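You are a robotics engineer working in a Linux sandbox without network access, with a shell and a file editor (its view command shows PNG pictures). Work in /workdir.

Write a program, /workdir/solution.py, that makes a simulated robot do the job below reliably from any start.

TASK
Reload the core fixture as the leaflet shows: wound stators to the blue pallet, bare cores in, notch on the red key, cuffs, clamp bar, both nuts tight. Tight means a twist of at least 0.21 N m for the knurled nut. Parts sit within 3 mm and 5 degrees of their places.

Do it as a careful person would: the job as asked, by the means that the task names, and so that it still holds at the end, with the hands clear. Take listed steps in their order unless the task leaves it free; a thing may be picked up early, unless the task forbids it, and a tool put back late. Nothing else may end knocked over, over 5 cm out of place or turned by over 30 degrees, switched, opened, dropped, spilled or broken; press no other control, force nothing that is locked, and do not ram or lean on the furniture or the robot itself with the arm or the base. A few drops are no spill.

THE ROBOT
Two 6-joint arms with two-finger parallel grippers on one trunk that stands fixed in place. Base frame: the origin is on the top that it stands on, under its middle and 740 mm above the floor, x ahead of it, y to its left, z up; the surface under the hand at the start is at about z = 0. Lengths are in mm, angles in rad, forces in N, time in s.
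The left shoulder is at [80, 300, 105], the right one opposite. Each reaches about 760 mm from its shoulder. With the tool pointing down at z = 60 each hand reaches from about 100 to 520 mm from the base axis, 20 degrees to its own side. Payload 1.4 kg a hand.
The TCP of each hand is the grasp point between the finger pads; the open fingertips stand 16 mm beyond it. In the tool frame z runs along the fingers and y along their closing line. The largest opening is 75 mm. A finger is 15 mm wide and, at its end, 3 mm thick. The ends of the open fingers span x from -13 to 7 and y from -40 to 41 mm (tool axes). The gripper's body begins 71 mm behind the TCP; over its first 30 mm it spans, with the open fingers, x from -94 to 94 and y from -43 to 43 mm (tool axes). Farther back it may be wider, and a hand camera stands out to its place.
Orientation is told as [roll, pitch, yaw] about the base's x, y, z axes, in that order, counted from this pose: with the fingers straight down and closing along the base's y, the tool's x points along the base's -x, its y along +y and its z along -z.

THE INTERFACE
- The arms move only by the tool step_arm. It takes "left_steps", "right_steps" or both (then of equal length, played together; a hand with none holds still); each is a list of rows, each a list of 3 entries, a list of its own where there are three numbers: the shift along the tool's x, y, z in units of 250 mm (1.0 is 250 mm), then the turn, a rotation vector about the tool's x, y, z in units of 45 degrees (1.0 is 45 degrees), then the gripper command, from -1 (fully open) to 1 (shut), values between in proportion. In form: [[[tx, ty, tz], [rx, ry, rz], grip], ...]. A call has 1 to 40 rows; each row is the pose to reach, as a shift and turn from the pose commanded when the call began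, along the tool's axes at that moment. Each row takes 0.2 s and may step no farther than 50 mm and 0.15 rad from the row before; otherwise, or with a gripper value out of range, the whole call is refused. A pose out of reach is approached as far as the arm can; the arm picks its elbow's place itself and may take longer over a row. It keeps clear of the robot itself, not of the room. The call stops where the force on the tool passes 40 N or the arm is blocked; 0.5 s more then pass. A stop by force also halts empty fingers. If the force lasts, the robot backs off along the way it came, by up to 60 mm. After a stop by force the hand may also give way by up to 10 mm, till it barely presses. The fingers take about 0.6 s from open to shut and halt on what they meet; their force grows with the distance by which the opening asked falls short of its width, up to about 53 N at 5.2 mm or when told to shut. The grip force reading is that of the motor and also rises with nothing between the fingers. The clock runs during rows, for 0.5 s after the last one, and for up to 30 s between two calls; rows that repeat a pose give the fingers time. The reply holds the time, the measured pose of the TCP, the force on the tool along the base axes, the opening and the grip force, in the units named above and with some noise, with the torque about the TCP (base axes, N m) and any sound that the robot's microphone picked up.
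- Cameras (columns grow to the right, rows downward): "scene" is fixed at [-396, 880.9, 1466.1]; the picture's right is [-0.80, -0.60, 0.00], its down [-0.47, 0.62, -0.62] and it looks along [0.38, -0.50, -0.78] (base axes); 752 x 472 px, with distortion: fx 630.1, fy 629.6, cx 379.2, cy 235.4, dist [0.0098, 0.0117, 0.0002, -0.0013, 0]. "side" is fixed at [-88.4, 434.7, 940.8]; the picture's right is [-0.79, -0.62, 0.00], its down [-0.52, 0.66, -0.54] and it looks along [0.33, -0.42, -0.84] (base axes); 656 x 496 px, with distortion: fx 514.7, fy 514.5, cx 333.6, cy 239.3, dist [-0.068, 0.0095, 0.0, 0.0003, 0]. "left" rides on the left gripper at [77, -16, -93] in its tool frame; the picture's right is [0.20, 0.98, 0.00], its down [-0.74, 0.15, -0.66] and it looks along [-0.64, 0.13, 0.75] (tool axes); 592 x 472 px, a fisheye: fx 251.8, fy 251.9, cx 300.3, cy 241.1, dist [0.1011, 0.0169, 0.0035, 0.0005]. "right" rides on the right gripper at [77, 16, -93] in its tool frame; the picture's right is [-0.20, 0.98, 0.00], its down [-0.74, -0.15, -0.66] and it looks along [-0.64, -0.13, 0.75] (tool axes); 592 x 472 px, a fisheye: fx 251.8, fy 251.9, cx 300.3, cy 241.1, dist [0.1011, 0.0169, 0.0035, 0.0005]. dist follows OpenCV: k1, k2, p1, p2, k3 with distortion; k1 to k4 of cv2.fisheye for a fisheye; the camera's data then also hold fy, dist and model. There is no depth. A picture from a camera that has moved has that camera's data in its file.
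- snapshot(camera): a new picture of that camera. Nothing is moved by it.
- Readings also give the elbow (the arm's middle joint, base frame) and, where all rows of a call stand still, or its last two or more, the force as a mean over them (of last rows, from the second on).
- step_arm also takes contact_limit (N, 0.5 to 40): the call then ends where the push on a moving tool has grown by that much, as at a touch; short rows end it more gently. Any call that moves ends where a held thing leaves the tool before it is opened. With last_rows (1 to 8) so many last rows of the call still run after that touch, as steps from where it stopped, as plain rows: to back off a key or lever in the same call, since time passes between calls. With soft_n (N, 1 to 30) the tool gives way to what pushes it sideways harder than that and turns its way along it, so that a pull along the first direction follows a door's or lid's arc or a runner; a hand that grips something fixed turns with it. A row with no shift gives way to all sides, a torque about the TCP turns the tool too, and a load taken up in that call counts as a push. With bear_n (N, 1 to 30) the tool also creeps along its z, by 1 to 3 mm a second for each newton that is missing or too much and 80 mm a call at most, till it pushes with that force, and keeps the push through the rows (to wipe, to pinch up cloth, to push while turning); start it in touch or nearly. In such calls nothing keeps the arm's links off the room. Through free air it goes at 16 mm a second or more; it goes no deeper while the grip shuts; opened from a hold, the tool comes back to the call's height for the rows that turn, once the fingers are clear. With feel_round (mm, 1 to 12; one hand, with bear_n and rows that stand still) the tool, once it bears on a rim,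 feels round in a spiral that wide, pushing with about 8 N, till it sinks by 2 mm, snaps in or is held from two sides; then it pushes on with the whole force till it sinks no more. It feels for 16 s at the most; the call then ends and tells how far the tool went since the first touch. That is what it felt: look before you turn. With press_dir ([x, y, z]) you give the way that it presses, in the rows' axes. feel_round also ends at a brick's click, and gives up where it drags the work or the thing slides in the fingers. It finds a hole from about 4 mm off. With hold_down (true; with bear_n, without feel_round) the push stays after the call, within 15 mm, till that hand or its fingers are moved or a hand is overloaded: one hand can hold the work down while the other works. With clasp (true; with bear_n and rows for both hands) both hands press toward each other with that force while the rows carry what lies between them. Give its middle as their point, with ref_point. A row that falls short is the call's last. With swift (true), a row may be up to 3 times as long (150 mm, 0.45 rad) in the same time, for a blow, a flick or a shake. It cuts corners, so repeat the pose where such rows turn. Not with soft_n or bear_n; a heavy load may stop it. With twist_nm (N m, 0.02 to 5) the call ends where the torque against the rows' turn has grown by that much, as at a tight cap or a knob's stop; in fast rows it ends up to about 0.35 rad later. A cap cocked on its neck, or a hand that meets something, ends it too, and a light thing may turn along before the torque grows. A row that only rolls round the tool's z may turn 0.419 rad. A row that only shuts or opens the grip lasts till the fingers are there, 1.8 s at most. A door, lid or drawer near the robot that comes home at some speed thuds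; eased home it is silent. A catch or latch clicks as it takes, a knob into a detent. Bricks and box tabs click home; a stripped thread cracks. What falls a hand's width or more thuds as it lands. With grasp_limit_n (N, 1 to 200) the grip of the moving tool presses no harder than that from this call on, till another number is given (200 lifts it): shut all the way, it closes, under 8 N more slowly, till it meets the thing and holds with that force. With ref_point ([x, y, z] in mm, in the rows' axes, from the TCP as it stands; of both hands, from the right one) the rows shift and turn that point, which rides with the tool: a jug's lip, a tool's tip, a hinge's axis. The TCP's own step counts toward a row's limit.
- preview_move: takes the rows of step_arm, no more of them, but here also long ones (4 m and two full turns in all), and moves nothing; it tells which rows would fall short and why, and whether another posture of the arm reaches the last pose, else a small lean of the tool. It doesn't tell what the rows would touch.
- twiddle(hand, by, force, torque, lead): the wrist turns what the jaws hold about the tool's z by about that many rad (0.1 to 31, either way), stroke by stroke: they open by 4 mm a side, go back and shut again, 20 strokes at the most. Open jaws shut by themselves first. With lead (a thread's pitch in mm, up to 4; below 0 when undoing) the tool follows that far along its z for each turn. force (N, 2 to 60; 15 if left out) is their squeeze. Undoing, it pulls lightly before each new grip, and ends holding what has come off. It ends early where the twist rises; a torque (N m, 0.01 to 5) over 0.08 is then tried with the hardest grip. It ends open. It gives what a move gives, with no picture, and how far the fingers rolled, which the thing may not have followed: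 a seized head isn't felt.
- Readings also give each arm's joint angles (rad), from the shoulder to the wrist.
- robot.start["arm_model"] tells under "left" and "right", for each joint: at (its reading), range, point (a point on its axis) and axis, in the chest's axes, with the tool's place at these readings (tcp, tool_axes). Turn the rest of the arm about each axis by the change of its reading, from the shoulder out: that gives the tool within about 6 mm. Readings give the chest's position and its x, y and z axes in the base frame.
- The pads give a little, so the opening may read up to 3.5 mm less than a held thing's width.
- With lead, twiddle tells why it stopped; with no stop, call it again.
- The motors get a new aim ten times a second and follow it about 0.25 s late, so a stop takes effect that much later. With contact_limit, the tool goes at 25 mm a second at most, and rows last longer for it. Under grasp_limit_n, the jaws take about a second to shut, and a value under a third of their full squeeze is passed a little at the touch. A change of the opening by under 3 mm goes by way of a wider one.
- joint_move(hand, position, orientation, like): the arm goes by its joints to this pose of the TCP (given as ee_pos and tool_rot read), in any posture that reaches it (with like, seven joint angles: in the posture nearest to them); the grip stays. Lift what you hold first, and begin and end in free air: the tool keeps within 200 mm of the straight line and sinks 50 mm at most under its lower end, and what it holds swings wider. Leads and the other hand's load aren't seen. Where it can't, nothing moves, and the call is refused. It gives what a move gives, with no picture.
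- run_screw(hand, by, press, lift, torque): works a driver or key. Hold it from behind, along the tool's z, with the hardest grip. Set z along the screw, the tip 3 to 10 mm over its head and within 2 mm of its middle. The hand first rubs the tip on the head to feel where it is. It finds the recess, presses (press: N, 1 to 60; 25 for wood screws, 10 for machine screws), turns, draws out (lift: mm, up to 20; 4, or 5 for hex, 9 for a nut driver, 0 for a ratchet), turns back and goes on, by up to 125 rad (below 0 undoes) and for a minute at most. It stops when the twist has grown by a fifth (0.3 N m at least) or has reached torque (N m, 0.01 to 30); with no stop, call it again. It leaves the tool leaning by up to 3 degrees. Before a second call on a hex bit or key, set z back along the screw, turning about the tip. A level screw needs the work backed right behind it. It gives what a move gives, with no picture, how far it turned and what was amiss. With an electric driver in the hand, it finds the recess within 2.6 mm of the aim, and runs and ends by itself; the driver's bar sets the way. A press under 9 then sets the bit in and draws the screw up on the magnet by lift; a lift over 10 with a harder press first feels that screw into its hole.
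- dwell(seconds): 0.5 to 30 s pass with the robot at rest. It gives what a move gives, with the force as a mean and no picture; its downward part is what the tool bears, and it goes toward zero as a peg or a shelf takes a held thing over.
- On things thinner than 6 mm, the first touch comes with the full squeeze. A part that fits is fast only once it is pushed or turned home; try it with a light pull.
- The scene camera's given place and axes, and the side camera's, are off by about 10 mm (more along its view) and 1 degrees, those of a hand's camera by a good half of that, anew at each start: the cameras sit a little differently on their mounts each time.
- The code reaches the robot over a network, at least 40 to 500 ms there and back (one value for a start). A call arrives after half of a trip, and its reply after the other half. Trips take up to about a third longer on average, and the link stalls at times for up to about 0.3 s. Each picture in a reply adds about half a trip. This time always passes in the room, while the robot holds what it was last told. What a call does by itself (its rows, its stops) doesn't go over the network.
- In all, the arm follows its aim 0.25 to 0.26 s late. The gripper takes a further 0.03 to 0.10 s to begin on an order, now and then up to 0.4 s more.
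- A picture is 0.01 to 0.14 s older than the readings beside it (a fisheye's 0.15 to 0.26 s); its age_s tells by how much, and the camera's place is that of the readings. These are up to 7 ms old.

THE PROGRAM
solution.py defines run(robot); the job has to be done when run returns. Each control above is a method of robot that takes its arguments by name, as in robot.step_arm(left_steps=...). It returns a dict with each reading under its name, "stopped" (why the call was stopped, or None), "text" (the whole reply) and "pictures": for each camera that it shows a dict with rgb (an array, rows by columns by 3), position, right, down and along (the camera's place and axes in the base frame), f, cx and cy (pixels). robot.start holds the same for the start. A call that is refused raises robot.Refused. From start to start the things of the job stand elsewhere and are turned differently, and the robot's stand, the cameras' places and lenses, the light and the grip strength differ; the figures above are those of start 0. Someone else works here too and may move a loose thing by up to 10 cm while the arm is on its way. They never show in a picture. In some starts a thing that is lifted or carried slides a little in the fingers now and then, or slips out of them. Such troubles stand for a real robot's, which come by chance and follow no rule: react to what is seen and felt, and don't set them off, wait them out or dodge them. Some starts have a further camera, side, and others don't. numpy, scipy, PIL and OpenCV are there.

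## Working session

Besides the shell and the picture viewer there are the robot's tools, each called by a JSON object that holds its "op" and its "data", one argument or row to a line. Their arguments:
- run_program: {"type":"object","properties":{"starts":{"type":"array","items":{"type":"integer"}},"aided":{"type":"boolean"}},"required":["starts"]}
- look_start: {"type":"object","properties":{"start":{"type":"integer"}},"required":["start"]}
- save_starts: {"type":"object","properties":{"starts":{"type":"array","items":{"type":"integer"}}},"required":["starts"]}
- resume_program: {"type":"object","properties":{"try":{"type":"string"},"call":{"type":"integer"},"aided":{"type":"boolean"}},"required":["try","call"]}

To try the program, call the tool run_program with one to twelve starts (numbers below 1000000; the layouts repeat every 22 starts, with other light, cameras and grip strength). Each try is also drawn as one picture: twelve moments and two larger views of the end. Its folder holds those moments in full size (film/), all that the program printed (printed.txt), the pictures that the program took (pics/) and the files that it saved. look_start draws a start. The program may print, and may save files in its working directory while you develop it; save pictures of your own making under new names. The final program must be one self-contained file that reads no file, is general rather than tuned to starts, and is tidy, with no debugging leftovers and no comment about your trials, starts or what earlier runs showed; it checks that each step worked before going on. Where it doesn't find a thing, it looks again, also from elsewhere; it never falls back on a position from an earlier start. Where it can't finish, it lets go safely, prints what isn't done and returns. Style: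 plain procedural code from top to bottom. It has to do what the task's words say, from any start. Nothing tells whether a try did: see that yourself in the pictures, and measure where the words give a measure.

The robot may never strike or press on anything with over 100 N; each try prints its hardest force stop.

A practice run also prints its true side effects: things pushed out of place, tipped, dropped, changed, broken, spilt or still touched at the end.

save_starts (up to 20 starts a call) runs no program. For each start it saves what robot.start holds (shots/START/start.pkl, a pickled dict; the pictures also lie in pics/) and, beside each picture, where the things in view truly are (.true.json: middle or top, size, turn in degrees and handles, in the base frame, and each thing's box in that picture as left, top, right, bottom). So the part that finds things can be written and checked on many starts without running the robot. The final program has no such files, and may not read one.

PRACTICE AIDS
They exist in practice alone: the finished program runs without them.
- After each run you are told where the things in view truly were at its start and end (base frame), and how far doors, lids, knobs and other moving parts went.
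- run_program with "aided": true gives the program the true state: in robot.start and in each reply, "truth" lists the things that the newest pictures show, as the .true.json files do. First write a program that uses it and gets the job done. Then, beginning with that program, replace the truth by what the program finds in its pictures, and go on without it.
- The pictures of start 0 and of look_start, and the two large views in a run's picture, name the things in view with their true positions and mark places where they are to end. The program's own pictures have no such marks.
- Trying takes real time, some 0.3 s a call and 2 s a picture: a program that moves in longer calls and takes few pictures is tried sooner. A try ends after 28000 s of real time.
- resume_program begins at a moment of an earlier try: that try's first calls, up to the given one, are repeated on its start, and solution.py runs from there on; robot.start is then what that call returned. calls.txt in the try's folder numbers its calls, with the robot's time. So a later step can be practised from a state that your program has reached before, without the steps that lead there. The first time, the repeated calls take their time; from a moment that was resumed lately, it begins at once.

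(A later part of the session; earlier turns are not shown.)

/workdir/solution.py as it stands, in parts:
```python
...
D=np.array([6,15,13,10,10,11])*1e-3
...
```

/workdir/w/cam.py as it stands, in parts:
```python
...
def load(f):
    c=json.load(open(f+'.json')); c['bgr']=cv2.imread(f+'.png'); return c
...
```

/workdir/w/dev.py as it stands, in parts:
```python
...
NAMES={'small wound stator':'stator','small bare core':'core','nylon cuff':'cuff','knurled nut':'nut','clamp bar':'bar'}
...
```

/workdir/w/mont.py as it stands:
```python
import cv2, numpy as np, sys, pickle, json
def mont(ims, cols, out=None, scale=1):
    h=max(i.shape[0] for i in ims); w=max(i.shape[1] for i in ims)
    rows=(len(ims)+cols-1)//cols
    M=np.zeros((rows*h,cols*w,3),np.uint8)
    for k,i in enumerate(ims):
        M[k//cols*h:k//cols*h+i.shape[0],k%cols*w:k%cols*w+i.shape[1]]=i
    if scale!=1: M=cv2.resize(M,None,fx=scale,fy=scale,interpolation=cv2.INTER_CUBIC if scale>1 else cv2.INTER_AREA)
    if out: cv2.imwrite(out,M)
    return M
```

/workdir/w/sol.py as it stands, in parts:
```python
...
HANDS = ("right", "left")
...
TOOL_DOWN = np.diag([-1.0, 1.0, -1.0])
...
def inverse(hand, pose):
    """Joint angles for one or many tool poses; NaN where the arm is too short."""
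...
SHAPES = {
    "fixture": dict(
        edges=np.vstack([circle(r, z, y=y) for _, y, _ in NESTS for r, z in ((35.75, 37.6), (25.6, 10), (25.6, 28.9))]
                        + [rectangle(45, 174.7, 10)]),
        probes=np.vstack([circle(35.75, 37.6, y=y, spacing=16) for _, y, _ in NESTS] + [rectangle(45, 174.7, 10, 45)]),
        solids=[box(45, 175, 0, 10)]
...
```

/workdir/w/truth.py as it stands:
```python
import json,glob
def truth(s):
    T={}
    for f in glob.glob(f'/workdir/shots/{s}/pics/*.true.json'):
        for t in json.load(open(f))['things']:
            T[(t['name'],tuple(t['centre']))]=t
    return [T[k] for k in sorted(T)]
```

```bash
cd /workdir; cat src/e_parts.py; cat w/dev.py w/build.py w/t9.py
```

```text
# ---------------------------------------------------------------- finding the parts

WANTED = {"stator": 4, "core": 4, "cuff": 4, "bar": 1, "nut": 2}
CELL = 2.0
BENCH = np.dstack(np.meshgrid(np.arange(-30, 690, CELL), np.arange(-780, 780, CELL), [0.0], indexing="ij"))
NO_SOLIDS = np.zeros((0, 17))


def outline(shape, spacing, side=0.12):
    """A round part's edges for an eye on its x side. The side is its radius over the eye's distance."""
    across_x, across_y = side, np.sqrt(1 - side**2)
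    return np.vstack([circle(r, z, spacing=spacing) for r, z in shape["rings"]]
                     + [path([(r * across_x, sign * r * across_y, z) for z in ends], spacing)
                        for r, *ends in shape["walls"] for sign in (1, -1)])


def prepare_shapes():
    """For each round part: coloured patches, and how much of them and of its edges shows from each side."""
    for shape in SHAPES.values():
        if "rings" not in shape:
            continue
        rows = [np.zeros((0, 6))]
        for _, _, z, _, _, half, outer, inner in shape["solids"][shape["painted"]]:
            width = (outer - inner) / 2
            for r, height, outward, upward in ((outer, z, 2 * half, 0), (inner, z, -2 * half, 0),
                                               *[(inner + k * width, z + sign * half, 0, sign * width)
                                                 for k in (0.5, 1.5) for sign in (1, -1)]):
                ring = circle(r, height, spacing=10)
                normal = outward * cross(ring[:, 3:], UP) + upward * UP
                rows.append(np.hstack([ring[:, :3], normal * 2 * np.pi * r / len(ring)]))
        shape["patches"], shape["probes"] = np.vstack(rows), outline(shape, 8)
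        solids = placed_solids((np.zeros(3), np.eye(3)), shape["solids"])
        shape["patch_share"], shape["probe_share"] = [], []
        for angle in np.linspace(0, np.pi, 37):
            sight = np.array([np.sin(angle), 0, np.cos(angle)])
            shape["patch_share"].append(np.maximum(shape["patches"][:, 3:] @ sight, 0)
                                        * ~hidden(shape["patches"][:, :3], 220 * sight, solids))
            shape["probe_share"].append(norm(cross(shape["probes"][:, 3:], sight))
                                        * ~hidden(shape["probes"][:, :3], 220 * sight, solids))


def facing(poses, eye):
    """Round parts turned about their axes till their x faces the eye, and the angle of sight's index."""
    axis, sight = poses[1][..., 2], unit(eye - poses[0] + 1e-3)
    lift = np.clip((axis * sight).sum(-1), -1, 1)
    x = unit(sight - lift[..., None] * axis)
    return (poses[0], np.stack([x, cross(axis, x), axis], -1)), np.rint(np.arccos(lift) * 36 / np.pi).astype(int)


def colour_share(kind, view, poses):
    """The areas of a round part that show its colour in a view, and that should."""
    shape = SHAPES[kind]
    turned, index = facing(poses, view["pose"][0])
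    spots = pixels(view, carry(turned, shape["patches"][:, :3]))
    area = np.array(shape["patch_share"])[index] * sample(view["clear"], spots)
    return (area * sample(view[shape["colour"]], spots)).sum(-1) / 255, area.sum(-1)


def part_merit(kind, views, poses):
    shape, merit = SHAPES[kind], 0
    for view in views:
        if "rings" not in shape:
            merit += edge_merit(view, poses, shape["probes"]).sum(1)
            continue
        turned, index = facing(poses, view["pose"][0])
        merit += (edge_merit(view, turned, shape["probes"]) * np.array(shape["probe_share"])[index]).sum(1)
        if shape["colour"]:
            coloured, whole = colour_share(kind, view, poses)
            merit += (coloured - 0.4 * whole) / 25
    return merit


def fit_part(kind, pose, views, solids=NO_SOLIDS, spread=(3, 3, 3, 0.08, 0.08, 0.08)):
    """Fits a part's edges to the views. Gives its pose and the share of its edges that were found."""
    shape, step, prior = SHAPES[kind], np.zeros(6), np.diag(1 / np.array(spread, float)**2)
    for reach in (2.5, 2, 1.5, 1, 1):
        now, info, pull, seen, hits = nudge(pose, step), prior, -prior @ step, 0, 0
        cover = np.vstack([solids, placed_solids(now, shape["solids"])])
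        for view in views:
            eye = view["pose"][0]
            if "rings" in shape:
                side = shape["walls"][0][0] / max(norm(cross(eye - now[0], now[1][:, 2])), 40)
                points, tangents = placed_edges(facing(now, eye)[0], outline(shape, 2.0, side))
            else:
                points, tangents = placed_edges(now, shape["edges"])
            shown = ~hidden(points, eye, cover)
            weight, push, count, good = match_edges(view, points[shown], tangents[shown], now[0], reach)
            info, pull, seen, hits = info + weight, pull + push, seen + count, hits + good
        step = step + np.linalg.solve(info, pull)
    return nudge(pose, step), hits / max(seen, 40)


def sight_of(view, centre, radius, solids):
    """How well a view shows a ball: the share of it in clear sight, less from afar."""
    points = centre + circle(radius, 0, spacing=99)[:, :3] * np.tile([[1], [0.4]], (6, 1))
    shown = (sample(view["clear"], pixels(view, points)) > 0) & ~hidden(points, view["pose"][0], solids)
    return shown.mean()**2 * min(1, 250 / norm(view["pose"][0] - centre))**2


def votes(views, colour, level):
    """A map of the bench: how much the views agree on a colour, or else on a core's twelve slots."""
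    offsets = np.arange(-13, 14) * CELL
    ring = np.hypot(*np.meshgrid(offsets, offsets))
    slots = np.exp(12j * np.arctan2(*np.meshgrid(offsets, offsets))) * ramp(-abs(ring - 20.5), -4.5, -2.5)
    total, weights, points = 0, 0.02, (BENCH + level * UP).astype(np.float32)
    for view in views:
        local = (points - view["pose"][0].astype(np.float32)) @ view["pose"][1].astype(np.float32)
        spots, distance = project(view, local), norm(local)
        weight = sample(view["clear"], spots) * (300 * (view["pose"][0][2] - level) / distance**2)**2
        if colour:
            value = sample(view[colour], spots) / 255
        else:
            grey = np.log(sample(view["rgb"][..., 1], spots) + 8)
            value = np.hypot(*[cv2.filter2D(grey, -1, part) for part in (slots.real, slots.imag)]) / 25
        total, weights = total + weight * value, weights + weight
    return (total / weights).astype(np.float32)


def peaks(values, count, gap, least):
    """The bench points with the highest values, at least a gap apart."""
    values, found = values.copy(), []
    while len(found) < count and values.max() > least:
        row, col = np.unravel_index(values.argmax(), values.shape)
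        found.append(BENCH[row, col])
        cv2.circle(values, (int(col), int(row)), int(gap / CELL), 0, -1)
    return found


def scatter(centre, shifts, tilt, count):
    """Random poses round a point, tilted by up to some angle and turned any way."""
    random = np.random.default_rng(0)
    rot = turn(2, random.uniform(0, 2 * np.pi, count)) @ turn(1, tilt * random.uniform(0, 1, count))
    return centre + random.normal(size=(count, 3)) * shifts, rot


def best_views(views, centre, radius, solids):
    sights = np.array([sight_of(view, centre + 10 * UP, radius, solids) for view in views])
    return [views[k] for k in np.argsort(-sights)[:4] if sights[k] > max(0.1, 0.25 * sights.max())]


def quality(kind, pose, views, edges):
    """From 0 to 1: how well a fitted part agrees with the views, in its edges and in its colour."""
    if "rings" not in SHAPES[kind] or not SHAPES[kind]["colour"]:
        return edges
    coloured, whole = np.sum([colour_share(kind, view, pose) for view in views], 0)
    return edges * min(1, coloured / (0.65 * whole + 1e-9))


def with_notch(pose, views):
    """A core's pose turned so that its x points at the red tooth, and how clearly that shows."""
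    angles, radii = np.radians(np.arange(0, 360, 2.5)), np.array([18.5, 20, 21.5, 23])
    points = carry(pose, np.stack([np.outer(np.cos(angles), radii), np.outer(np.sin(angles), radii),
                                   np.full((len(angles), len(radii)), 12.5)], -1).reshape(-1, 3))
    wave, redness = 0, 0
    for view in views:
        spots = pixels(view, points).reshape(len(angles), -1, 2)
        level, clear = np.log(sample(view["rgb"], spots) + 8).mean(1), sample(view["clear"], spots).min(1)
        red = level[:, 0] - level[:, 1:].mean(1)
        redness += clear * (red - np.median(red))
        wave += (clear * (level[:, 0] - level[:, 0].mean()) * np.exp(12j * angles)).sum()
    teeth = (np.angle(wave) + 2 * np.pi * np.arange(12)) / 12
    marks = np.interp(teeth, angles, redness, period=2 * np.pi) / len(views)
    return (pose[0], pose[1] @ turn(2, teeth[marks.argmax()])), marks.max() - np.sort(marks)[-2]


def search_part(kind, centre, views, solids, tilt, shifts=(4, 4, 5)):
    """The pose of a round part near a point, and how well it fits. Standing level is preferred."""
    shape = SHAPES[kind]
    views = best_views(views, centre, shape["solids"][0][6], solids)
    if not views:
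        return None, 0

    def merit(poses):
        return part_merit(kind, views, poses) - len(views) * np.maximum(shape["rest"] - 2 - poses[0][:, 2], 0)

    pose, _ = evolve(merit, scatter(centre, shifts, tilt, 1000), np.diag([2.5, 2.5, 3, 0.15, 0.15, 0.15]), 8, 200)
    pose, edges = fit_part(kind, pose, views, solids)
    score = quality(kind, pose, views, edges)
    if tilt_of(pose) < 0.4 and pose[0][2] < shape["rest"] + 9:
        level = np.r_[pose[0][:2], shape["rest"] + 1]
        level, _ = evolve(merit, scatter(level, (3, 3, 1), 0, 200), np.diag([1, 1, 0.3, 0, 0, 0]), 3, 60)
        level, edges = fit_part(kind, level, views, solids, (3, 3, 1, 1e-4, 1e-4, 1e-4))
        if quality(kind, level, views, edges) > score - 0.06:
            pose, score = level, max(score, quality(kind, level, views, edges))
    if kind == "core":
        pose, _ = with_notch(pose, views)
    return pose, score


def search_flat(kind, centre, views, shifts, heading, lean=0.0):
    """The pose of a flat-standing thing near a point, by its edges. The heading is a range of angles."""
    random = np.random.default_rng(0)
    poses = (centre + random.normal(size=(1500, 3)) * [*shifts, 0],
             turn(2, random.uniform(*heading, 1500)) @ turn(1, lean))
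    return evolve(lambda poses: part_merit(kind, views, poses), poses, np.diag([3, 3, 0, 0, 0, 0.025]), 6, 150)


def blob(values):
    """The middle and the heading of the long axis of the biggest patch on a map of the bench."""
    _, labels, stats, _ = cv2.connectedComponentsWithStats((values > 0.5).astype(np.uint8))
    if len(stats) < 2 or stats[1:, 4].max() * CELL**2 < 3000:
        return None, 0
    points = BENCH[labels == 1 + stats[1:, 4].argmax()]
    axis = np.linalg.eigh(np.cov(points[:, :2].T))[1][:, 1]
    return points.mean(0), np.arctan2(axis[1], axis[0])


# ---------------------------------------------------------------- what is where

world = {}


def solids_of(kind, pose):
    return placed_solids(pose, SHAPES[kind]["solids"])


def all_solids(without=None):
    """Everything that stands on the bench, but for one part and what is in a hand."""
    parts = [part for part in world["parts"] if part is not without and not part["hand"]]
    return np.vstack([world["fixed"]] + [solids_of(name, stand_pose(name)) for name in belief["stands"]]
                     + [solids_of(part["kind"], part["pose"]) for part in parts])


def distances(points, solids, reach=1e9):
    """For sets of points: how near each set comes to each solid. Solids beyond the reach are left out."""
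    points = points.astype(np.float32)
    flat = points.reshape(-1, 3)
    low, high = flat.min(0), flat.max(0)
    for solid in solids.astype(np.float32):
        axes = solid[8:].reshape(3, 3)
        extent = abs(axes) @ (solid[3:6] + solid[6] * np.array([1, 1, 0])) + reach
        if (solid[:3] - extent < high).all() and (solid[:3] + extent > low).all():
            x, y, z = abs(axes.T @ (flat - solid[:3]).T) - solid[3:6, None]
            side = np.hypot(np.maximum(x, 0), np.maximum(y, 0)) + np.minimum(np.maximum(x, y), 0)
            side = np.maximum(side - solid[6], solid[7] - side) if solid[7] else side - solid[6]
            gap = np.hypot(np.maximum(side, 0), np.maximum(z, 0)) + np.minimum(np.maximum(side, z), 0)
            yield gap.reshape(points.shape[:-1])


def nearest(points, solids):
    return np.min([np.full(points.shape[:-1], 999.0), *distances(points, solids, 150)], 0)


def discover(kind, views):
    """Adds the parts of a kind that the views show and that aren't known yet."""
    shape, known = SHAPES[kind], [part for part in world["parts"] if part["kind"] == kind]
    missing = WANTED[kind] - len(known)
    if missing <= 0:
        return
    values, solids = votes(views, shape["colour"], shape["level"]), all_solids()
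    if kind == "bar":
        centre, heading = blob(values)
        if centre is not None and (views := best_views(views, centre, 60, solids)):
            pose, _ = search_flat(kind, centre, views, (8, 8), heading - np.pi / 2 + np.array([-0.08, 0.08]))
            pose, score = fit_part(kind, pose, views, solids, (3, 3, 1, 0.01, 0.01, 0.03))
            world["parts"] += [dict(kind=kind, pose=pose, score=score, seat=None, hand=None)] * int(score > 0.4)
        return
    radius = shape["solids"][0][6]
    if shape["colour"]:
        taken = np.vstack([world["fixed"]] + [solids_of(part["kind"], part["pose"]) for part in world["parts"]
                                              if SHAPES[part["kind"]]["colour"] == shape["colour"]])
        values[values > 0.05] *= nearest(BENCH[values > 0.05] + 5 * UP, taken) > 5
        values = cv2.GaussianBlur(values, (0, 0), 0.6 * radius / CELL)
    found = []
    for centre in peaks(values, len(known) + missing + 2, 1.6 * radius, 0.14 if shape["colour"] else 0.4):
        centre = centre + (shape["rest"] + 4) * UP
        if all(norm(centre - part["pose"][0]) > 1.3 * radius for part in known):
            found.append(search_part(kind, centre, views, solids, {"stator": 1.6, "core": 0.1}.get(kind, 0.7)))
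    for pose, score in sorted(found, key=lambda item: -item[1]):
        if score > 0.36 and len(known) < WANTED[kind] and all(norm(pose[0] - p["pose"][0]) > 1.3 * radius for p in known):
            known.append(dict(kind=kind, pose=pose, score=score, seat=None, hand=None))
            world["parts"].append(known[-1])


def find_pallet(views):
    centre, _ = blob(votes(views, "blue", 8))
    if centre is None or not (views := best_views(views, centre, 50, NO_SOLIDS)):
        return False
    pose, _ = search_flat("pallet", centre, views, (4, 4), (-np.pi / 4, np.pi / 4))
    index = STAND_INDEX["pallet"] + np.arange(3)
    belief["mean"][index] = *pose[0][:2], heading_of(pose)
    belief["cov"][index, index] = np.array([3, 3, 0.03])**2
    belief["stands"].append("pallet")
    return fit_part("pallet", pose, views)[1] > 0.35


def find_leaflet(views):
    """The leaflet's board as an obstacle, if one stands beyond the fixture."""
    centre = stand_pose("fixture")[0] + [280, 50, 5]
    views = best_views(views, centre - [60, 0, 0], 110, NO_SOLIDS)
    poses = [search_flat("leaflet", centre + [0, shift, 0], views, (30, 50), (-0.2, 0.2), 0.528) for shift in (-80, 80)]
    pose, merit = max(poses, key=lambda item: item[1])
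    return solids_of("leaflet", pose) if merit > 12 else NO_SOLIDS


def map_clutter(views):
    """How far each point of the bench is from anything unknown that shows edges in every view."""
    least = np.full(BENCH.shape[:2], 1e4, np.float32)
    for view in views:
        spots = pixels(view, BENCH + 10 * UP)
        energy = sample(cv2.dilate(norm(view["flow"].astype(np.float32)), np.ones((5, 5))), spots)
        near = (sample(view["clear"], spots) > 0) & (norm(BENCH - view["pose"][0]) < 520)
        least[near] = np.minimum(least, energy)[near]
    busy = least > 170
    busy[busy] = nearest(BENCH[busy] + 8 * UP, all_solids()) > 12
    world["room"] = cv2.distanceTransform((~busy).astype(np.uint8), cv2.DIST_L2, 5) * CELL


def room_at(points):
    return sample(world["room"], ((points - BENCH[0, 0]) / CELL)[..., 1::-1])


def map_bench(views):
    """Calibrates the arms and finds the stands, the obstacles and the parts."""
    if not calibrate(views):
        return False
    world["parts"], world["fixed"] = [], placed_solids((np.zeros(3), np.eye(3)), ROBOT_SOLIDS)
    for hand in HANDS:
        own = [view for view in views if view["hand"] == hand]
        world[hand] = np.median([np.median(chroma(view["rgb"])[view["clear"] > 0][::9], 0) for view in own], 0)
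    for view in views:
        aim_view(view)
        add_colours(view, world[view["hand"]])
    if not find_pallet(views):
        return False
    belief["cov"] *= 2
    for view in views:
        localise(view, search=0)
    dots = [sum(sample(view["red"], pixels(view, carry(stand_pose("fixture"), NESTS + [x, 0, 38]))).sum()
                for view in views) for x in (32.5, -32.5)]
    belief["mean"][STAND_INDEX["fixture"] + 2] += np.pi * (dots[1] > dots[0])
    world["fixed"] = np.vstack([world["fixed"], find_leaflet(views)])
    for kind in WANTED:
        discover(kind, views)
    map_clutter(views)
    return True


import build, pickle, time, sys
import numpy as np, cv2
import sol
from sol import *
from mont import mont
from truth import truth
cv2.setNumThreads(1)
np.set_printoptions(precision=2,suppress=True,linewidth=170)
def oldviews(run):
    L=pickle.load(open(f'/workdir/runs/{run}/log.pkl','rb')); o=[]
    for d in L:
        if d['kind']=='snap' and d['h'] in SIDE:
            h=d['h']; v=make_view(d['pictures'][h]); q=np.delete(np.array(d[h+'_joint angles']),2)
            v.update(hand=h,joints=q,way=np.clip((inverse(h,d['cmd'][h])-q)/0.004,-1,1),width=d[h+'_gripper_width']); o.append(v)
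    return o
def canvas(v,s=2,mask=False):
    im=v['rgb'][...,::-1].copy()
    if mask: im[v['clear']==0]=im[v['clear']==0]//2+np.array([0,0,90],np.uint8)
    return cv2.resize(im,None,fx=s,fy=s,interpolation=cv2.INTER_CUBIC)
def dots(im,uv,s=2,col=(0,255,0),r=14):
    for x,y in uv:
        if abs(x)<2000 and abs(y)<2000: cv2.circle(im,(int(((x+.5)*s-.5)*16),int(((y+.5)*s-.5)*16)),r,col,-1,cv2.LINE_AA,4)
    return im
def drawstands(v,s=2,mask=False):
    im=canvas(v,s,mask)
    for n in belief['stands']:
        P,T=placed_edges(stand_pose(n),SHAPES[n]['edges']); k=~hidden(P,v['pose'][0],placed_solids(stand_pose(n),SHAPES[n]['solids'])); dots(im,pixels(v,P[k]),s)
    return im
def rzmap(V,poses,r0,r1,z0,z1,st=0.25,n=24,dmax=260,S=14,free=False):
    r,z=np.meshgrid(np.arange(r0,r1,st),np.arange(z1,z0,-st)); A=np.zeros(r.shape); N=np.zeros(r.shape)
    for v,pose in (zip(V,poses) if free else [(v,p) for v in V for p in poses]):
        if norm(v['pose'][0]-pose[0])>dmax: continue
        for a in np.arange(n)*2*np.pi/n:
            e=pose[1]@[np.cos(a),np.sin(a),0]; P=pose[0]+r[...,None]*e+z[...,None]*pose[1][:,2]; c=P[len(P)//2,P.shape[1]//2]
            u=pixels(v,P); ok=sample(v['clear'],u)
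            if not ok.any(): continue
            t=pixels(v,c+cross(pose[1][:,2],e))-pixels(v,c); E=sample(v['edge'],u)/64
            s=np.maximum(2*E@across(t)-norm(E),0); A+=s/(s+8)*ok; N+=ok
    A/=N+1; A=(A-A.min())/(A.max()-A.min()+1e-9)
    im=cv2.applyColorMap((cv2.resize(A,None,fx=S*st,fy=S*st,interpolation=cv2.INTER_CUBIC).clip(0,1)*255).astype(np.uint8),cv2.COLORMAP_TURBO)
    for zz in range(int(np.ceil(z0/2))*2,int(z1),2):
        y=int((z1-zz+st/2)*S); cv2.putText(im,str(zz),(0,y+4),0,0.4,(255,255,255),1)
        for rr in range(int(np.ceil(r0/2))*2,int(r1),2): cv2.circle(im,(int((rr-r0+st/2)*S),y),1,(255,255,255),-1)
    for rr in range(int(np.ceil(r0/2))*2,int(r1),2): cv2.putText(im,str(rr),(int((rr-r0+st/2)*S)-7,10),0,0.4,(255,255,255),1)
    return im
def fitxy(V,edges,c,yaw=0,free=(0,1),sched=(6,5,4,3,2,1.5,1,1),dmax=330):
    pose=(np.array(c,float),turn(2,yaw)); free=list(free)
    for reach in sched:
        H=np.eye(6)*1e-3;b=np.zeros(6);n=g=0
        for v in V:
            if norm(v['pose'][0]-pose[0])>dmax: continue
            a,p,s,h=match_edges(v,*placed_edges(pose,edges),pose[0],reach); H+=a;b+=p;n+=s;g+=h
        x=np.zeros(6); x[free]=np.linalg.solve(H[np.ix_(free,free)],b[free]); pose=nudge(pose,x)
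    return pose,g/max(n,1)
def cal005(run):
    V=oldviews(run); reset_belief()
    for h in HANDS:
        own=[v for v in V if v['hand']==h]; fit_mount(h,[v for v in own if v['width']>70])
        for v in own: mask_gripper(v,mount_pose(h))
        hits=[localise(v,search=12000,keep=False) for v in own[:5]]; localise(own[int(np.argmax(hits))],search=12000)
        for v in own: localise(v,search=1000)
    return [v for v in V if localise(v)]
def bundle(sets,model,g0,sched=(3,3,2,2,1.5,1.5,1,1,1),vs=(1.5,0.005),anchor=True,dmax=330):
    """sets: list of dict(V, pose, F, free); model(g)->(edges, solids). Fits g, poses, views."""
    names=list(g0); g=np.array([g0[k] for k in names],float); G0=g.copy(); n=len(g)
    for reach in sched:
        E,S=model(dict(zip(names,g))); dE=[(model(dict(zip(names,g+e*1e-3)))[0][:,:3]-E[:,:3])/1e-3 for e in np.eye(n)]; dE=np.array(dE)
        N=n+6*len(sets); H=np.eye(N)*0.02; b=np.zeros(N); b[:n]=0.02*(G0-g); keep=[]; hit=np.zeros(len(E)); cnt=np.zeros(len(E))
        for i,s in enumerate(sets):
            pose=s['pose']; idx=np.r_[np.arange(n),n+6*i+np.arange(6)]
            for j in range(6):
                if j not in s['free']: H[n+6*i+j,n+6*i+j]+=1e12
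            for v in s['V']:
                if norm(v['pose'][0]-pose[0])>dmax: continue
                v.setdefault('dv',np.zeros(6)); P,T=placed_edges(pose,E); cover=placed_solids(pose,S)
                k=(sample(v['clear'],pixels(v,P))>0)&~hidden(P,v['pose'][0],cover)
                if k.sum()<10: continue
                P,T=P[k],T[k]; u=pixels(v,P); slope=(pixels(v,P[:,None]+.25*np.eye(3))-u[:,None])*4; al=(slope*T[...,None]).sum(1); nr=unit(al[:,::-1]*[1,-1])
                st=np.arange(-int(5*reach)-1,int(5*reach)+2)*.5; e=sample(v['edge'],u[:,None]+st[:,None]*nr[:,None])/64; sg=np.maximum(2*(e*across(al)[:,None]).sum(-1)-norm(e),0)
                a,c,d=sg[:,:-2],sg[:,1:-1],sg[:,2:]; me=(c>=a)*(c>d)*c/(c+5)*np.exp(-.5*(st[1:-1]/reach)**2); be=np.arange(len(P)),me.argmax(1); a,c,d=a[be],c[be],d[be]
                tr=(me[be]>0)*c**2/(c**2+9); off=np.where(tr>0,st[1:-1][be[1]]+.25*(a-d)/np.minimum(a-2*c+d,-1e-6),0); w=tr/(1+(2*off/reach)**2)/reach**2
                hit[k]+=tr*np.exp(-off**2/2); cnt[k]+=1
                gain=(slope*nr[:,None]).sum(-1); Jo=np.hstack([gain,cross(P-pose[0],gain)]); Jg=((dE[:,k]@pose[1].T)*gain).sum(-1).T; J=np.hstack([Jg,Jo]); Jc=-Jo
                pr=np.diag(1/np.array([vs[0]]*3+[vs[1]]*3)**2); Hc=(Jc.T*w)@Jc+pr; bc=(Jc.T*w)@off-pr@v['dv']
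                if anchor and s.get('F') is not None:
                    Pf,Tf=placed_edges(s['F'],SHAPES['fixture']['edges']); kf=~hidden(Pf,v['pose'][0],placed_solids(s['F'],SHAPES['fixture']['solids'])); a1,b1,_,_=match_edges(v,Pf[kf],Tf[kf],pose[0],min(reach,1.5)); Hc=Hc+a1; bc=bc-b1
                C=(Jc.T*w)@J; H[np.ix_(idx,idx)]+=(J.T*w)@J-C.T@np.linalg.solve(Hc,C); b[idx]+=(J.T*w)@off-C.T@np.linalg.solve(Hc,bc); keep.append((v,Hc,bc,C,idx,pose[0]))
        x=np.linalg.solve(H,b); g=g+x[:n]
        for i,s in enumerate(sets): s['pose']=nudge(s['pose'],x[n+6*i:n+6*i+6])
        for v,Hc,bc,C,idx,c in keep:
            d=np.linalg.solve(Hc,bc-C@x[idx]); v['dv']=v['dv']+d; v['pose']=nudge(v['pose'],lever(v['pose'][0]-c)@d)
    sd=np.sqrt(np.diag(np.linalg.inv(H)))[:n]
    print(' '.join('%s=%.2f(%.2f)'%(k,a,b_) for k,a,b_ in zip(names,g,sd)),'hit %.2f'%(hit.sum()/cnt.sum()))
    return dict(zip(names,g)),hit,cnt
def circ(r,z,x=0,y=0,n=48):
    a=np.arange(n)*2*np.pi/n; return np.stack([x+r*np.cos(a),y+r*np.sin(a),z+0*a,-np.sin(a),np.cos(a),0*a],1)
def seg(a,b,n):
    a,b=np.array(a,float),np.array(b,float); t=(np.arange(n)+.5)[:,None]/n; return np.hstack([a+(b-a)*t,np.tile(unit(b-a),(n,1))])
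def rect(a,b,z,n=24,m=24): return np.vstack([seg([a,b,z],[-a,b,z],n),seg([-a,b,z],[-a,-b,z],m),seg([-a,-b,z],[a,-b,z],n),seg([a,-b,z],[a,b,z],m)])
def survey_views(run):
    V=oldviews(run); assert calibrate(V)
    for v in V: localise(v)
    for h in HANDS:
        own=[v for v in V if v['hand']==h]; bench=np.median([np.median(chroma(v['rgb'])[v['clear']>0][::9],0) for v in own],0)
        for v in own: add_colours(v,bench)
    return V
NAMES={'small wound stator':'stator','small bare core':'core','nylon cuff':'cuff','knurled nut':'nut','clamp bar':'bar'}
def align(A,B):
    """rigid map of truth points B onto found points A (lists of xy), by icp"""
    A=np.array(A)[:,:2]; B=np.array(B)[:,:2]; R=np.eye(2); t=np.zeros(2)
    for lim in (25,15,6,4):
        D=norm((B@R.T+t)[:,None]-A[None]); k=D.min(1)<lim; a=A[D.argmin(1)[k]]; b=B[k]
        U,_,Vt=np.linalg.svd((a-a.mean(0)).T@(b-b.mean(0))); R=U@Vt; t=a.mean(0)-R@b.mean(0)
    M=np.eye(3); M[:2,:2]=R; return np.r_[t,0],M
def drawpart(im,v,kind,pose,s=2,col=(0,255,0)):
    sh=SHAPES[kind]; eye=v['pose'][0]
    if 'rings' in sh: P,_=placed_edges(facing(pose,eye)[0],outline(sh,2.5,sh['walls'][0][0]/max(norm(cross(eye-pose[0],pose[1][:,2])),40)))
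    else: P,_=placed_edges(pose,sh.get('edges',sh['probes']))
    return dots(im,pixels(v,P[~hidden(P,eye,placed_solids(pose,sh['solids']))]),s,col,r=11)
prepare_shapes()
def compare(s,verbose=True):
    T=[t for t in truth(s%22) if t['name'] in NAMES]; P=world['parts']; M=align([p['pose'][0] for p in P],[t['centre'] for t in T]); out=[]; used=set()
    for t in T:
        c=carry(M,np.array([t['centre']]))[0]; k=NAMES[t['name']]; c[2]-=16*(k=='bar'); C=[p for p in P if p['kind']==k and norm(p['pose'][0]-c)<20]
        if not C: out.append('MISS %s %s'%(k,t['centre'])); continue
        p=C[0]; used.add(id(p)); e=p['pose'][0]-c; dt=np.degrees(tilt_of(p['pose']))-t['tilt']; dy=0
        if k=='core': dy=(np.degrees(heading_of(p['pose'])-heading_of(M))-t['yaw']-90+180)%360-180
        if norm(e)>3 or abs(dt)>6 or abs(dy)>3 or p['score']<.45: out.append('%s s%.2f e%s dt%d dy%d'%(k,p['score'],e.round().astype(int).tolist(),dt,dy))
    out+=['FALSE %s %s %.2f'%(p['kind'],p['pose'][0].round(),p['score']) for p in P if id(p) not in used]
    return '; '.join(out)
def plan_picture(scale=1):
    im=np.zeros(BENCH.shape[:2]+(3,),np.uint8); im[...]=np.clip(world['room'],0,60)[...,None]*2; im[world['room']==0]=(0,0,255)
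    im[nearest(BENCH+6*UP,all_solids())<2]=(0,160,0); im[nearest(BENCH+17*UP,all_solids())<0]=(0,255,255)
    return np.ascontiguousarray(im[::-1,::-1])
import glob,sys
src=''.join(open(f).read() for f in sorted(glob.glob('/workdir/src/[a-z]_*.py')))
open('/workdir/w/sol.py','w').write(src.rstrip()+'\n')
from dev import *
ims=[]
for s in (112,115,117,118,124,125,126,129):
    V=oldviews(f'007_start{s}'); t0=time.time(); ok=map_bench(V); F=stand_pose('fixture'); P=compose(invert(F),stand_pose('pallet'))
    print(s,ok,'%.1f'%(time.time()-t0),P[0],'%.3f'%heading_of(P),world['fixed'][-1,:3],compare(s)); ims.append(plan_picture())
mont(ims,2,'a.png')
```

```bash
cd /workdir; cat solution.py; cat w/mot.py w/surv.py w/mont.py w/truth.py
```

```text
import sys; sys.path.insert(0,'/workdir/w')
from mot import *
SURVEY=[(-0.5,270,200,-1.9,.3,.4),(0.0,350,230,-1.9,.3,.4),(0.55,300,210,-1.9,.3,.4),(1.0,270,200,-1.9,.3,.4),(1.1,250,200,1.9,.3,-.4),(0.5,330,230,1.9,.3,-.4),(-0.15,370,230,1.9,.3,-.4)]
D=np.array([6,15,13,10,10,11])*1e-3
def work(robot,m,out):
    h='right'; s=-1
    def rows(Q,tag):
        p0,Ra=m.cmd[h]; P=[fk(h,q) for q in Q]
        r=robot.step_arm(right_steps=[[list(map(float,Ra.T@(a-p0)/250)),list(map(float,rvec(Ra.T@B)/(np.pi/4))),-1.] for a,B in P])
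        m.cmd[h]=P[-1]; m.r=r; q=ik(h,*m.meas(h)); out.append((tag,Q[-1],q,r[h+'_contact_force'],r[h+'_wrist_torque'],r['clock'])); return q
    m.jm(h,*radial(h,350,300*s,180,0,0.2))
    for k,(a,r,z,roll,o,side) in enumerate(SURVEY):
        m.go(h,*radial(h,60+r*np.cos(a),300*s+r*np.sin(a),z,roll,o,side),joint=True,hold=2); m.snap(h,'survey')
    for x,y,z,roll,o,side in [(280,-360,110,1.5,0,0),(300,-330,100,.7,0,0),(300,-360,90,0,0,0),(250,-350,100,0,.3,0),(320,-350,70,0,-.2,0),(290,-380,100,-.7,0,0),(280,-380,110,-1.5,0,0),(280,-300,120,-1.5,0,.5),(280,-420,130,0,0,0)]:
        m.go(h,*radial(h,x,y,z,roll,o,side),joint=True,hold=2); m.snap(h,'pallet')
    rng=np.random.default_rng(0)
    for i,(x,y) in enumerate([(245,-40),(245,-250)]):
        m.go(h,*radial(h,x,y,125,0.5),joint=True,hold=2); q0=ik(h,*m.cmd[h])
        for k in list(range(0,14))+list(range(12,-10,-1))+list(range(-8,8)): rows([q0+k*D*0.25],'stair%d'%i)
        for k in range(6):
            qt=q0+rng.normal(size=6)*0.015; m.go(h,*fk(h,qt))
            rows([qt+D*a*(-1)**j for j,a in enumerate([1.6,1.6,1.4,1.3,1.2,1.1,1.0,0.9,0.8,0.7])]+[qt],'dither%d'%i)
        for k in range(6):
            qt=q0+rng.normal(size=6)*0.015; m.go(h,*fk(h,qt))
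            rows([qt+D*a*(-1)**j for j,a in enumerate([2.2,2.1,1.9,1.7,1.5,1.3,1.1,0.9])]+[qt],'dithbig%d'%i)
def run(robot):
    m=M(robot); out=[]
    try: work(robot,m,out)
    except Exception as e: print(repr(e))
    pickle.dump(out,open('fr.pkl','wb'))
    for d in m.log:
        if 'pictures' in d:
            for p in d['pictures'].values(): p['rgb']=np.array(p['rgb'])
    m.save()
import numpy as np, pickle, time
from kin import *
np.set_printoptions(precision=3,suppress=True,linewidth=170)
class M:
    def __init__(s,robot):
        s.robot=robot; s.r=robot.start; s.log=[]; s.g={'left':-1.,'right':-1.}
        s.cmd={h:(np.array(robot.start[h+'_ee_pos']),rmat(robot.start[h+'_tool_rot'])) for h in SIDE}
        s.n=0
    def meas(s,h): return np.array(s.r[h+'_ee_pos']),rmat(s.r[h+'_tool_rot'])
    def rec(s,kind,h,r,**k):
        s.r=r; d={a:b for a,b in r.items() if a not in('pictures',)}
        d.update(kind=kind,h=h,cmd=dict(s.cmd),**k)
        if r.get('pictures'): d['pictures']=r['pictures']
        s.log.append(d)
    def save(s): pickle.dump(s.log,open('log.pkl','wb'))
    def jm(s,h,p,R):
        r=s.robot.joint_move(hand=h,position=list(map(float,p)),orientation=list(map(float,rpy(R))))
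        s.cmd[h]=(np.array(p,float),R); s.rec('jm',h,r); return r
    def go(s,h,p,R,g=None,hold=1,step=40,joint=False,**kw):
        if g is not None: s.g[h]=g
        p0,Ra=s.cmd[h]; p=np.array(p,float)
        if joint:
            qa,qb=ik(h,p0,Ra),ik(h,p,R); assert ok(qb,0.0),(h,p,qb)
            n=1
            while True:
                P=[fk(h,qa+(qb-qa)*k/n) for k in range(n+1)]
                if all(np.linalg.norm(a[0]-b[0])<step and np.linalg.norm(rvec(a[1].T@b[1]))<0.145 for a,b in zip(P,P[1:])): break
                n+=1
            P=P[1:]
        else:
            rv=rvec(Ra.T@R); n=int(max(1,np.ceil(np.linalg.norm(p-p0)/step),np.ceil(np.linalg.norm(rv)/0.14)))
            P=[(p0+(p-p0)*k/n,Ra@rexp(rv*k/n)) for k in range(1,n+1)]
        P+=[P[-1]]*hold
        while P:
            p0,Ra=s.cmd[h]; Q,P=P[:40],P[40:]
            rows=[[list(map(float,Ra.T@(a-p0)/250)),list(map(float,rvec(Ra.T@B)/(np.pi/4))),float(s.g[h])] for a,B in Q]
            r=s.robot.step_arm(**{h+'_steps':rows},**kw)
            s.cmd[h]=Q[-1]
            short=[l for l in r['text'].split('\n') if 'reach' in l]
            s.rec('go',h,r)
            if r['stopped'] or short:
                print('STOP',r['stopped'],short); s.cmd[h]=s.meas(h); break
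        return r
    def snap(s,c,tag=''):
        r=s.robot.snapshot(camera=c)
        d={a:b for a,b in s.r.items() if a!='pictures'}; d.update(r); s.rec('snap',c,d,tag=tag); return r['pictures'][c]
def radial(h,x,y,z,roll=0,out=0,side=0):
    a=np.arctan2(y-300*SIDE[h],x-60)
    return np.array([x,y,z],float), rz(a)@ry(-out)@rx(side)@rz(roll)@R0
from vis import *; from mot import radial
d=pickle.load(open('../shots/0/start.pkl','rb'))
h='right'; v=mkview(d['pictures'][h],h,joints(d,h)); valid=cv2.erode(v['valid'],np.ones((3,3)))
X,Y=np.meshgrid(np.arange(0,641,20),np.arange(-620,61,20)); P=np.stack([X.ravel(),Y.ravel(),X.ravel()*0+20.],1)
rad=np.hypot(P[:,0]-60,P[:,1]+300); P=P[(rad<590)&(rad>85)&(np.hypot(P[:,0],P[:,1])>90)&~((P[:,0]<70)&(P[:,1]<-170))]
mt,mR=mount(h); C=[]
def cover(p,R):
    t=p+R@mt; Rc=R@mR; ok=np.ones(len(P),bool)
    for o in ([30,0,0],[-30,0,0],[0,30,0],[0,-30,0]): ok&=sample(valid,project(v,P+o,t,Rc),cv2.INTER_NEAREST)>0
    D=P-t; L=np.linalg.norm(D,axis=1); c=-D[:,2]/L
    return ok*np.clip((252/L*c-0.25)/0.35,0,1)
for a in np.arange(-1.0,1.81,0.2):
  for r in range(130,460,40):
    for roll in np.arange(-1.9,1.91,0.475):
      for out in (0,.15,.3,.5):
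        for side in (-.4,0,.4):
          x,y=60+r*np.cos(a),-300+r*np.sin(a)
          for z in (230,200,170,150,135):
            p,R=radial(h,x,y,z,roll,out,side); q=ik(h,p,R)
            if ok(q,.08): break
          else: continue
          B=p+np.array([[-94,40,-55],[-94,-40,-55],[90,0,-90],[-44,0,-166]])@R.T
          if max(B[:,0].max(),p[0])>480 or min(np.hypot(B[:,0],B[:,1]).min(),np.hypot(x,y))<150 or B[:,1].max()>60: continue
          C.append((np.round([a,r,z,roll,out,side],2),cover(p,R),q))
A=np.array([c[1] for c in C]); print(A.shape)
for n in (4,5,6):
  best=None
  for seed in range(6):
    rng=np.random.default_rng(seed); S=list(rng.integers(len(C),size=n))
    for it in range(6):
        for k in range(n):
            o=A[S[:k]+S[k+1:]]; cur=o.max(0); M=np.maximum(A,cur); S[k]=(np.sqrt(M).sum(1)+0.15*np.minimum(A,cur).sum(1)).argmax()
    M=A[S].max(0); sc=np.sqrt(M).mean()
    if best is None or sc>best[0]: best=(sc,list(S),M)
  print(n,best[0],(best[2]<0.3).mean(),(np.sort(A[best[1]],0)[-2]>.3).mean())
  for k in sorted(best[1],key=lambda k:C[k][0][0]): print('  ',C[k][0].tolist(),C[k][2])
  print(P[best[2]<0.2][:,:2].astype(int).tolist()[:30])
import cv2, numpy as np, sys, pickle, json
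def mont(ims, cols, out=None, scale=1):
    h=max(i.shape[0] for i in ims); w=max(i.shape[1] for i in ims)
    rows=(len(ims)+cols-1)//cols
    M=np.zeros((rows*h,cols*w,3),np.uint8)
    for k,i in enumerate(ims):
        M[k//cols*h:k//cols*h+i.shape[0],k%cols*w:k%cols*w+i.shape[1]]=i
    if scale!=1: M=cv2.resize(M,None,fx=scale,fy=scale,interpolation=cv2.INTER_CUBIC if scale>1 else cv2.INTER_AREA)
    if out: cv2.imwrite(out,M)
    return M
import json,glob
def truth(s):
    T={}
    for f in glob.glob(f'/workdir/shots/{s}/pics/*.true.json'):
        for t in json.load(open(f))['things']:
            T[(t['name'],tuple(t['centre']))]=t
    return [T[k] for k in sorted(T)]
```

View /workdir/start0/pics/000_side.png

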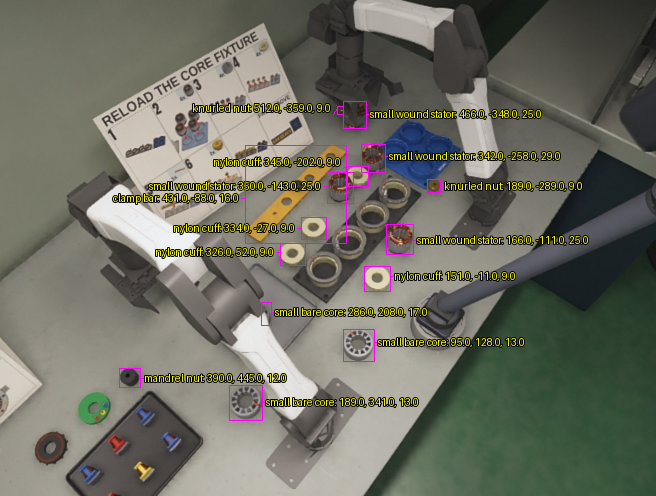

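View /workdir/start0/pics/000_scene.png

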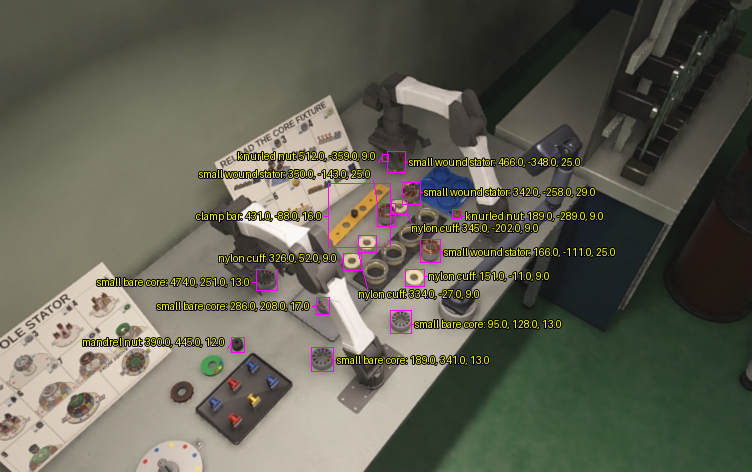

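```bash
cd /workdir/w; cat > t10.py <<'E'
from dev import *
L=pickle.load(open('/workdir/runs/007_start112/log.pkl','rb')); D=[]
for d in L:
    for h in HANDS:
        q=np.delete(np.array(d[h+'_joint angles']),2); p=(np.array(d[h+'_ee_pos']),Rotation.from_euler('xyz',d[h+'_tool_rot']).as_matrix()@TOOL_DOWN)
        D.append(inverse(h,p)-q)
print(np.mean(D,0)*1e3,np.std(D,0)*1e3)
print(L[1]['text'][:900])
for s in range(22):
    T=truth(s); o=[]
    for t in T:
        if t['name'] in NAMES:
            k=NAMES[t['name']]; r=SHAPES[k]['rest']+16*(k=='bar')
            if t['tilt']>4 or t['centre'][2]>r+5.5: o.append('%s%s t%d'%(k,[int(x) for x in t['centre']],t['tilt']))
    print(s,len([t for t in T if t['name'] in NAMES]),'; '.join(o))
E
python t10.py
```

```text
[ 0.07  0.31 -0.24  0.1  -0.1   0.24] [0.8  0.95 1.07 1.   0.67 0.98]
clock: 5.9
left_ee_pos: [398.1, 294.5, 113.7]
left_tool_rot: [-0.011, 0.011, 0.007]
left_contact_force: [-0.7, -1.1, 0.2]
left_mean force: [0.34, -0.42, -0.49]
left_wrist_torque: [0.0, 0.01, -0.01]
left_gripper_width: 75.2
left_grasp_force: 0.0
left_joint angles: [0.009, 0.44, 0.0, 1.333, 1.379, 1.56, 0.016]
left_elbow: [195.1, 296.4, 344.0]
right_ee_pos: [297.8, -430.5, 196.3]
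right_tool_rot: [0.164, 0.447, -2.29]
right_contact_force: [1.5, -2.4, 3.4]
right_mean force: [1.35, -2.49, 2.17]
right_wrist_torque: [-0.03, 0.09, 0.01]
right_gripper_width: 0.0
right_grasp_force: 39.3
right_joint angles: [-0.935, -0.122, 0.0, 1.806, 1.382, 1.103, 1.41]
right_elbow: [51.7, -288.4, 367.6]
right joints allow a turn about the tool's z of: [0.524, -3.665]
chest position: [0.0, -0.0, 105.1]
chest axes: [[1.0, 0.0, 0.0], [0.0, 1.0, 0.0], [0.0, 0.0, 1.0]]
0 15 stator[342, -258, 29] t13
1 15 stator[308, -31, 41] t1; stator[381, -368, 29] t11
2 15 stator[178, 147, 32] t21; stator[245, -38, 43] t0; stator[337, -2, 28] t90
3 15 cuff[454, -309, 13] t20; stator[325, 50, 42] t0; stator[412, -292, 31] t20
4 15 stator[306, -93, 31] t17
5 15 stator[315, 65, 34] t53
6 15 cuff[316, 4, 11] t10; stator[297, -26, 38] t9; stator[310, -117, 30] t15
7 15 cuff[350, -161, 13] t23; stator[395, -112, 28] t90; stator[444, -577, 28] t90
8 15 nut[358, 155, 12] t38; stator[245, 162, 43] t0; stator[315, -44, 42] t0; stator[323, 163, 34] t36
9 15 stator[130, -4, 30] t15; stator[299, 292, 34] t14
10 15 cuff[354, -324, 12] t19; stator[310, -80, 30] t15; stator[336, -280, 31] t19; stator[379, -464, 29] t12
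11 15 
12 15 stator[247, 123, 36] t21; stator[305, 1, 31] t18; stator[308, -172, 30] t16
13 15 cuff[361, -41, 13] t22; stator[311, -215, 30] t14; stator[314, -38, 31] t19
14 15 cuff[320, -185, 13] t23; stator[280, -370, 38] t7; stator[316, -145, 32] t23; stator[486, -493, 33] t26
15 15 nut[408, -235, 11] t27; cuff[361, -91, 13] t24; stator[128, 159, 28] t90; stator[320, -77, 31] t20; stator[382, -260, 33] t27
16 15 stator[147, -77, 32] t25; stator[357, -337, 42] t3
17 15 cuff[310, -84, 10] t7; stator[246, 241, 33] t13; stator[306, 15, 31] t18
18 15 stator[182, -235, 30] t16; stator[354, -24, 42] t0
19 15 stator[302, -46, 31] t17; stator[310, 128, 30] t15
20 15 stator[319, 82, 28] t90
21 15 
```

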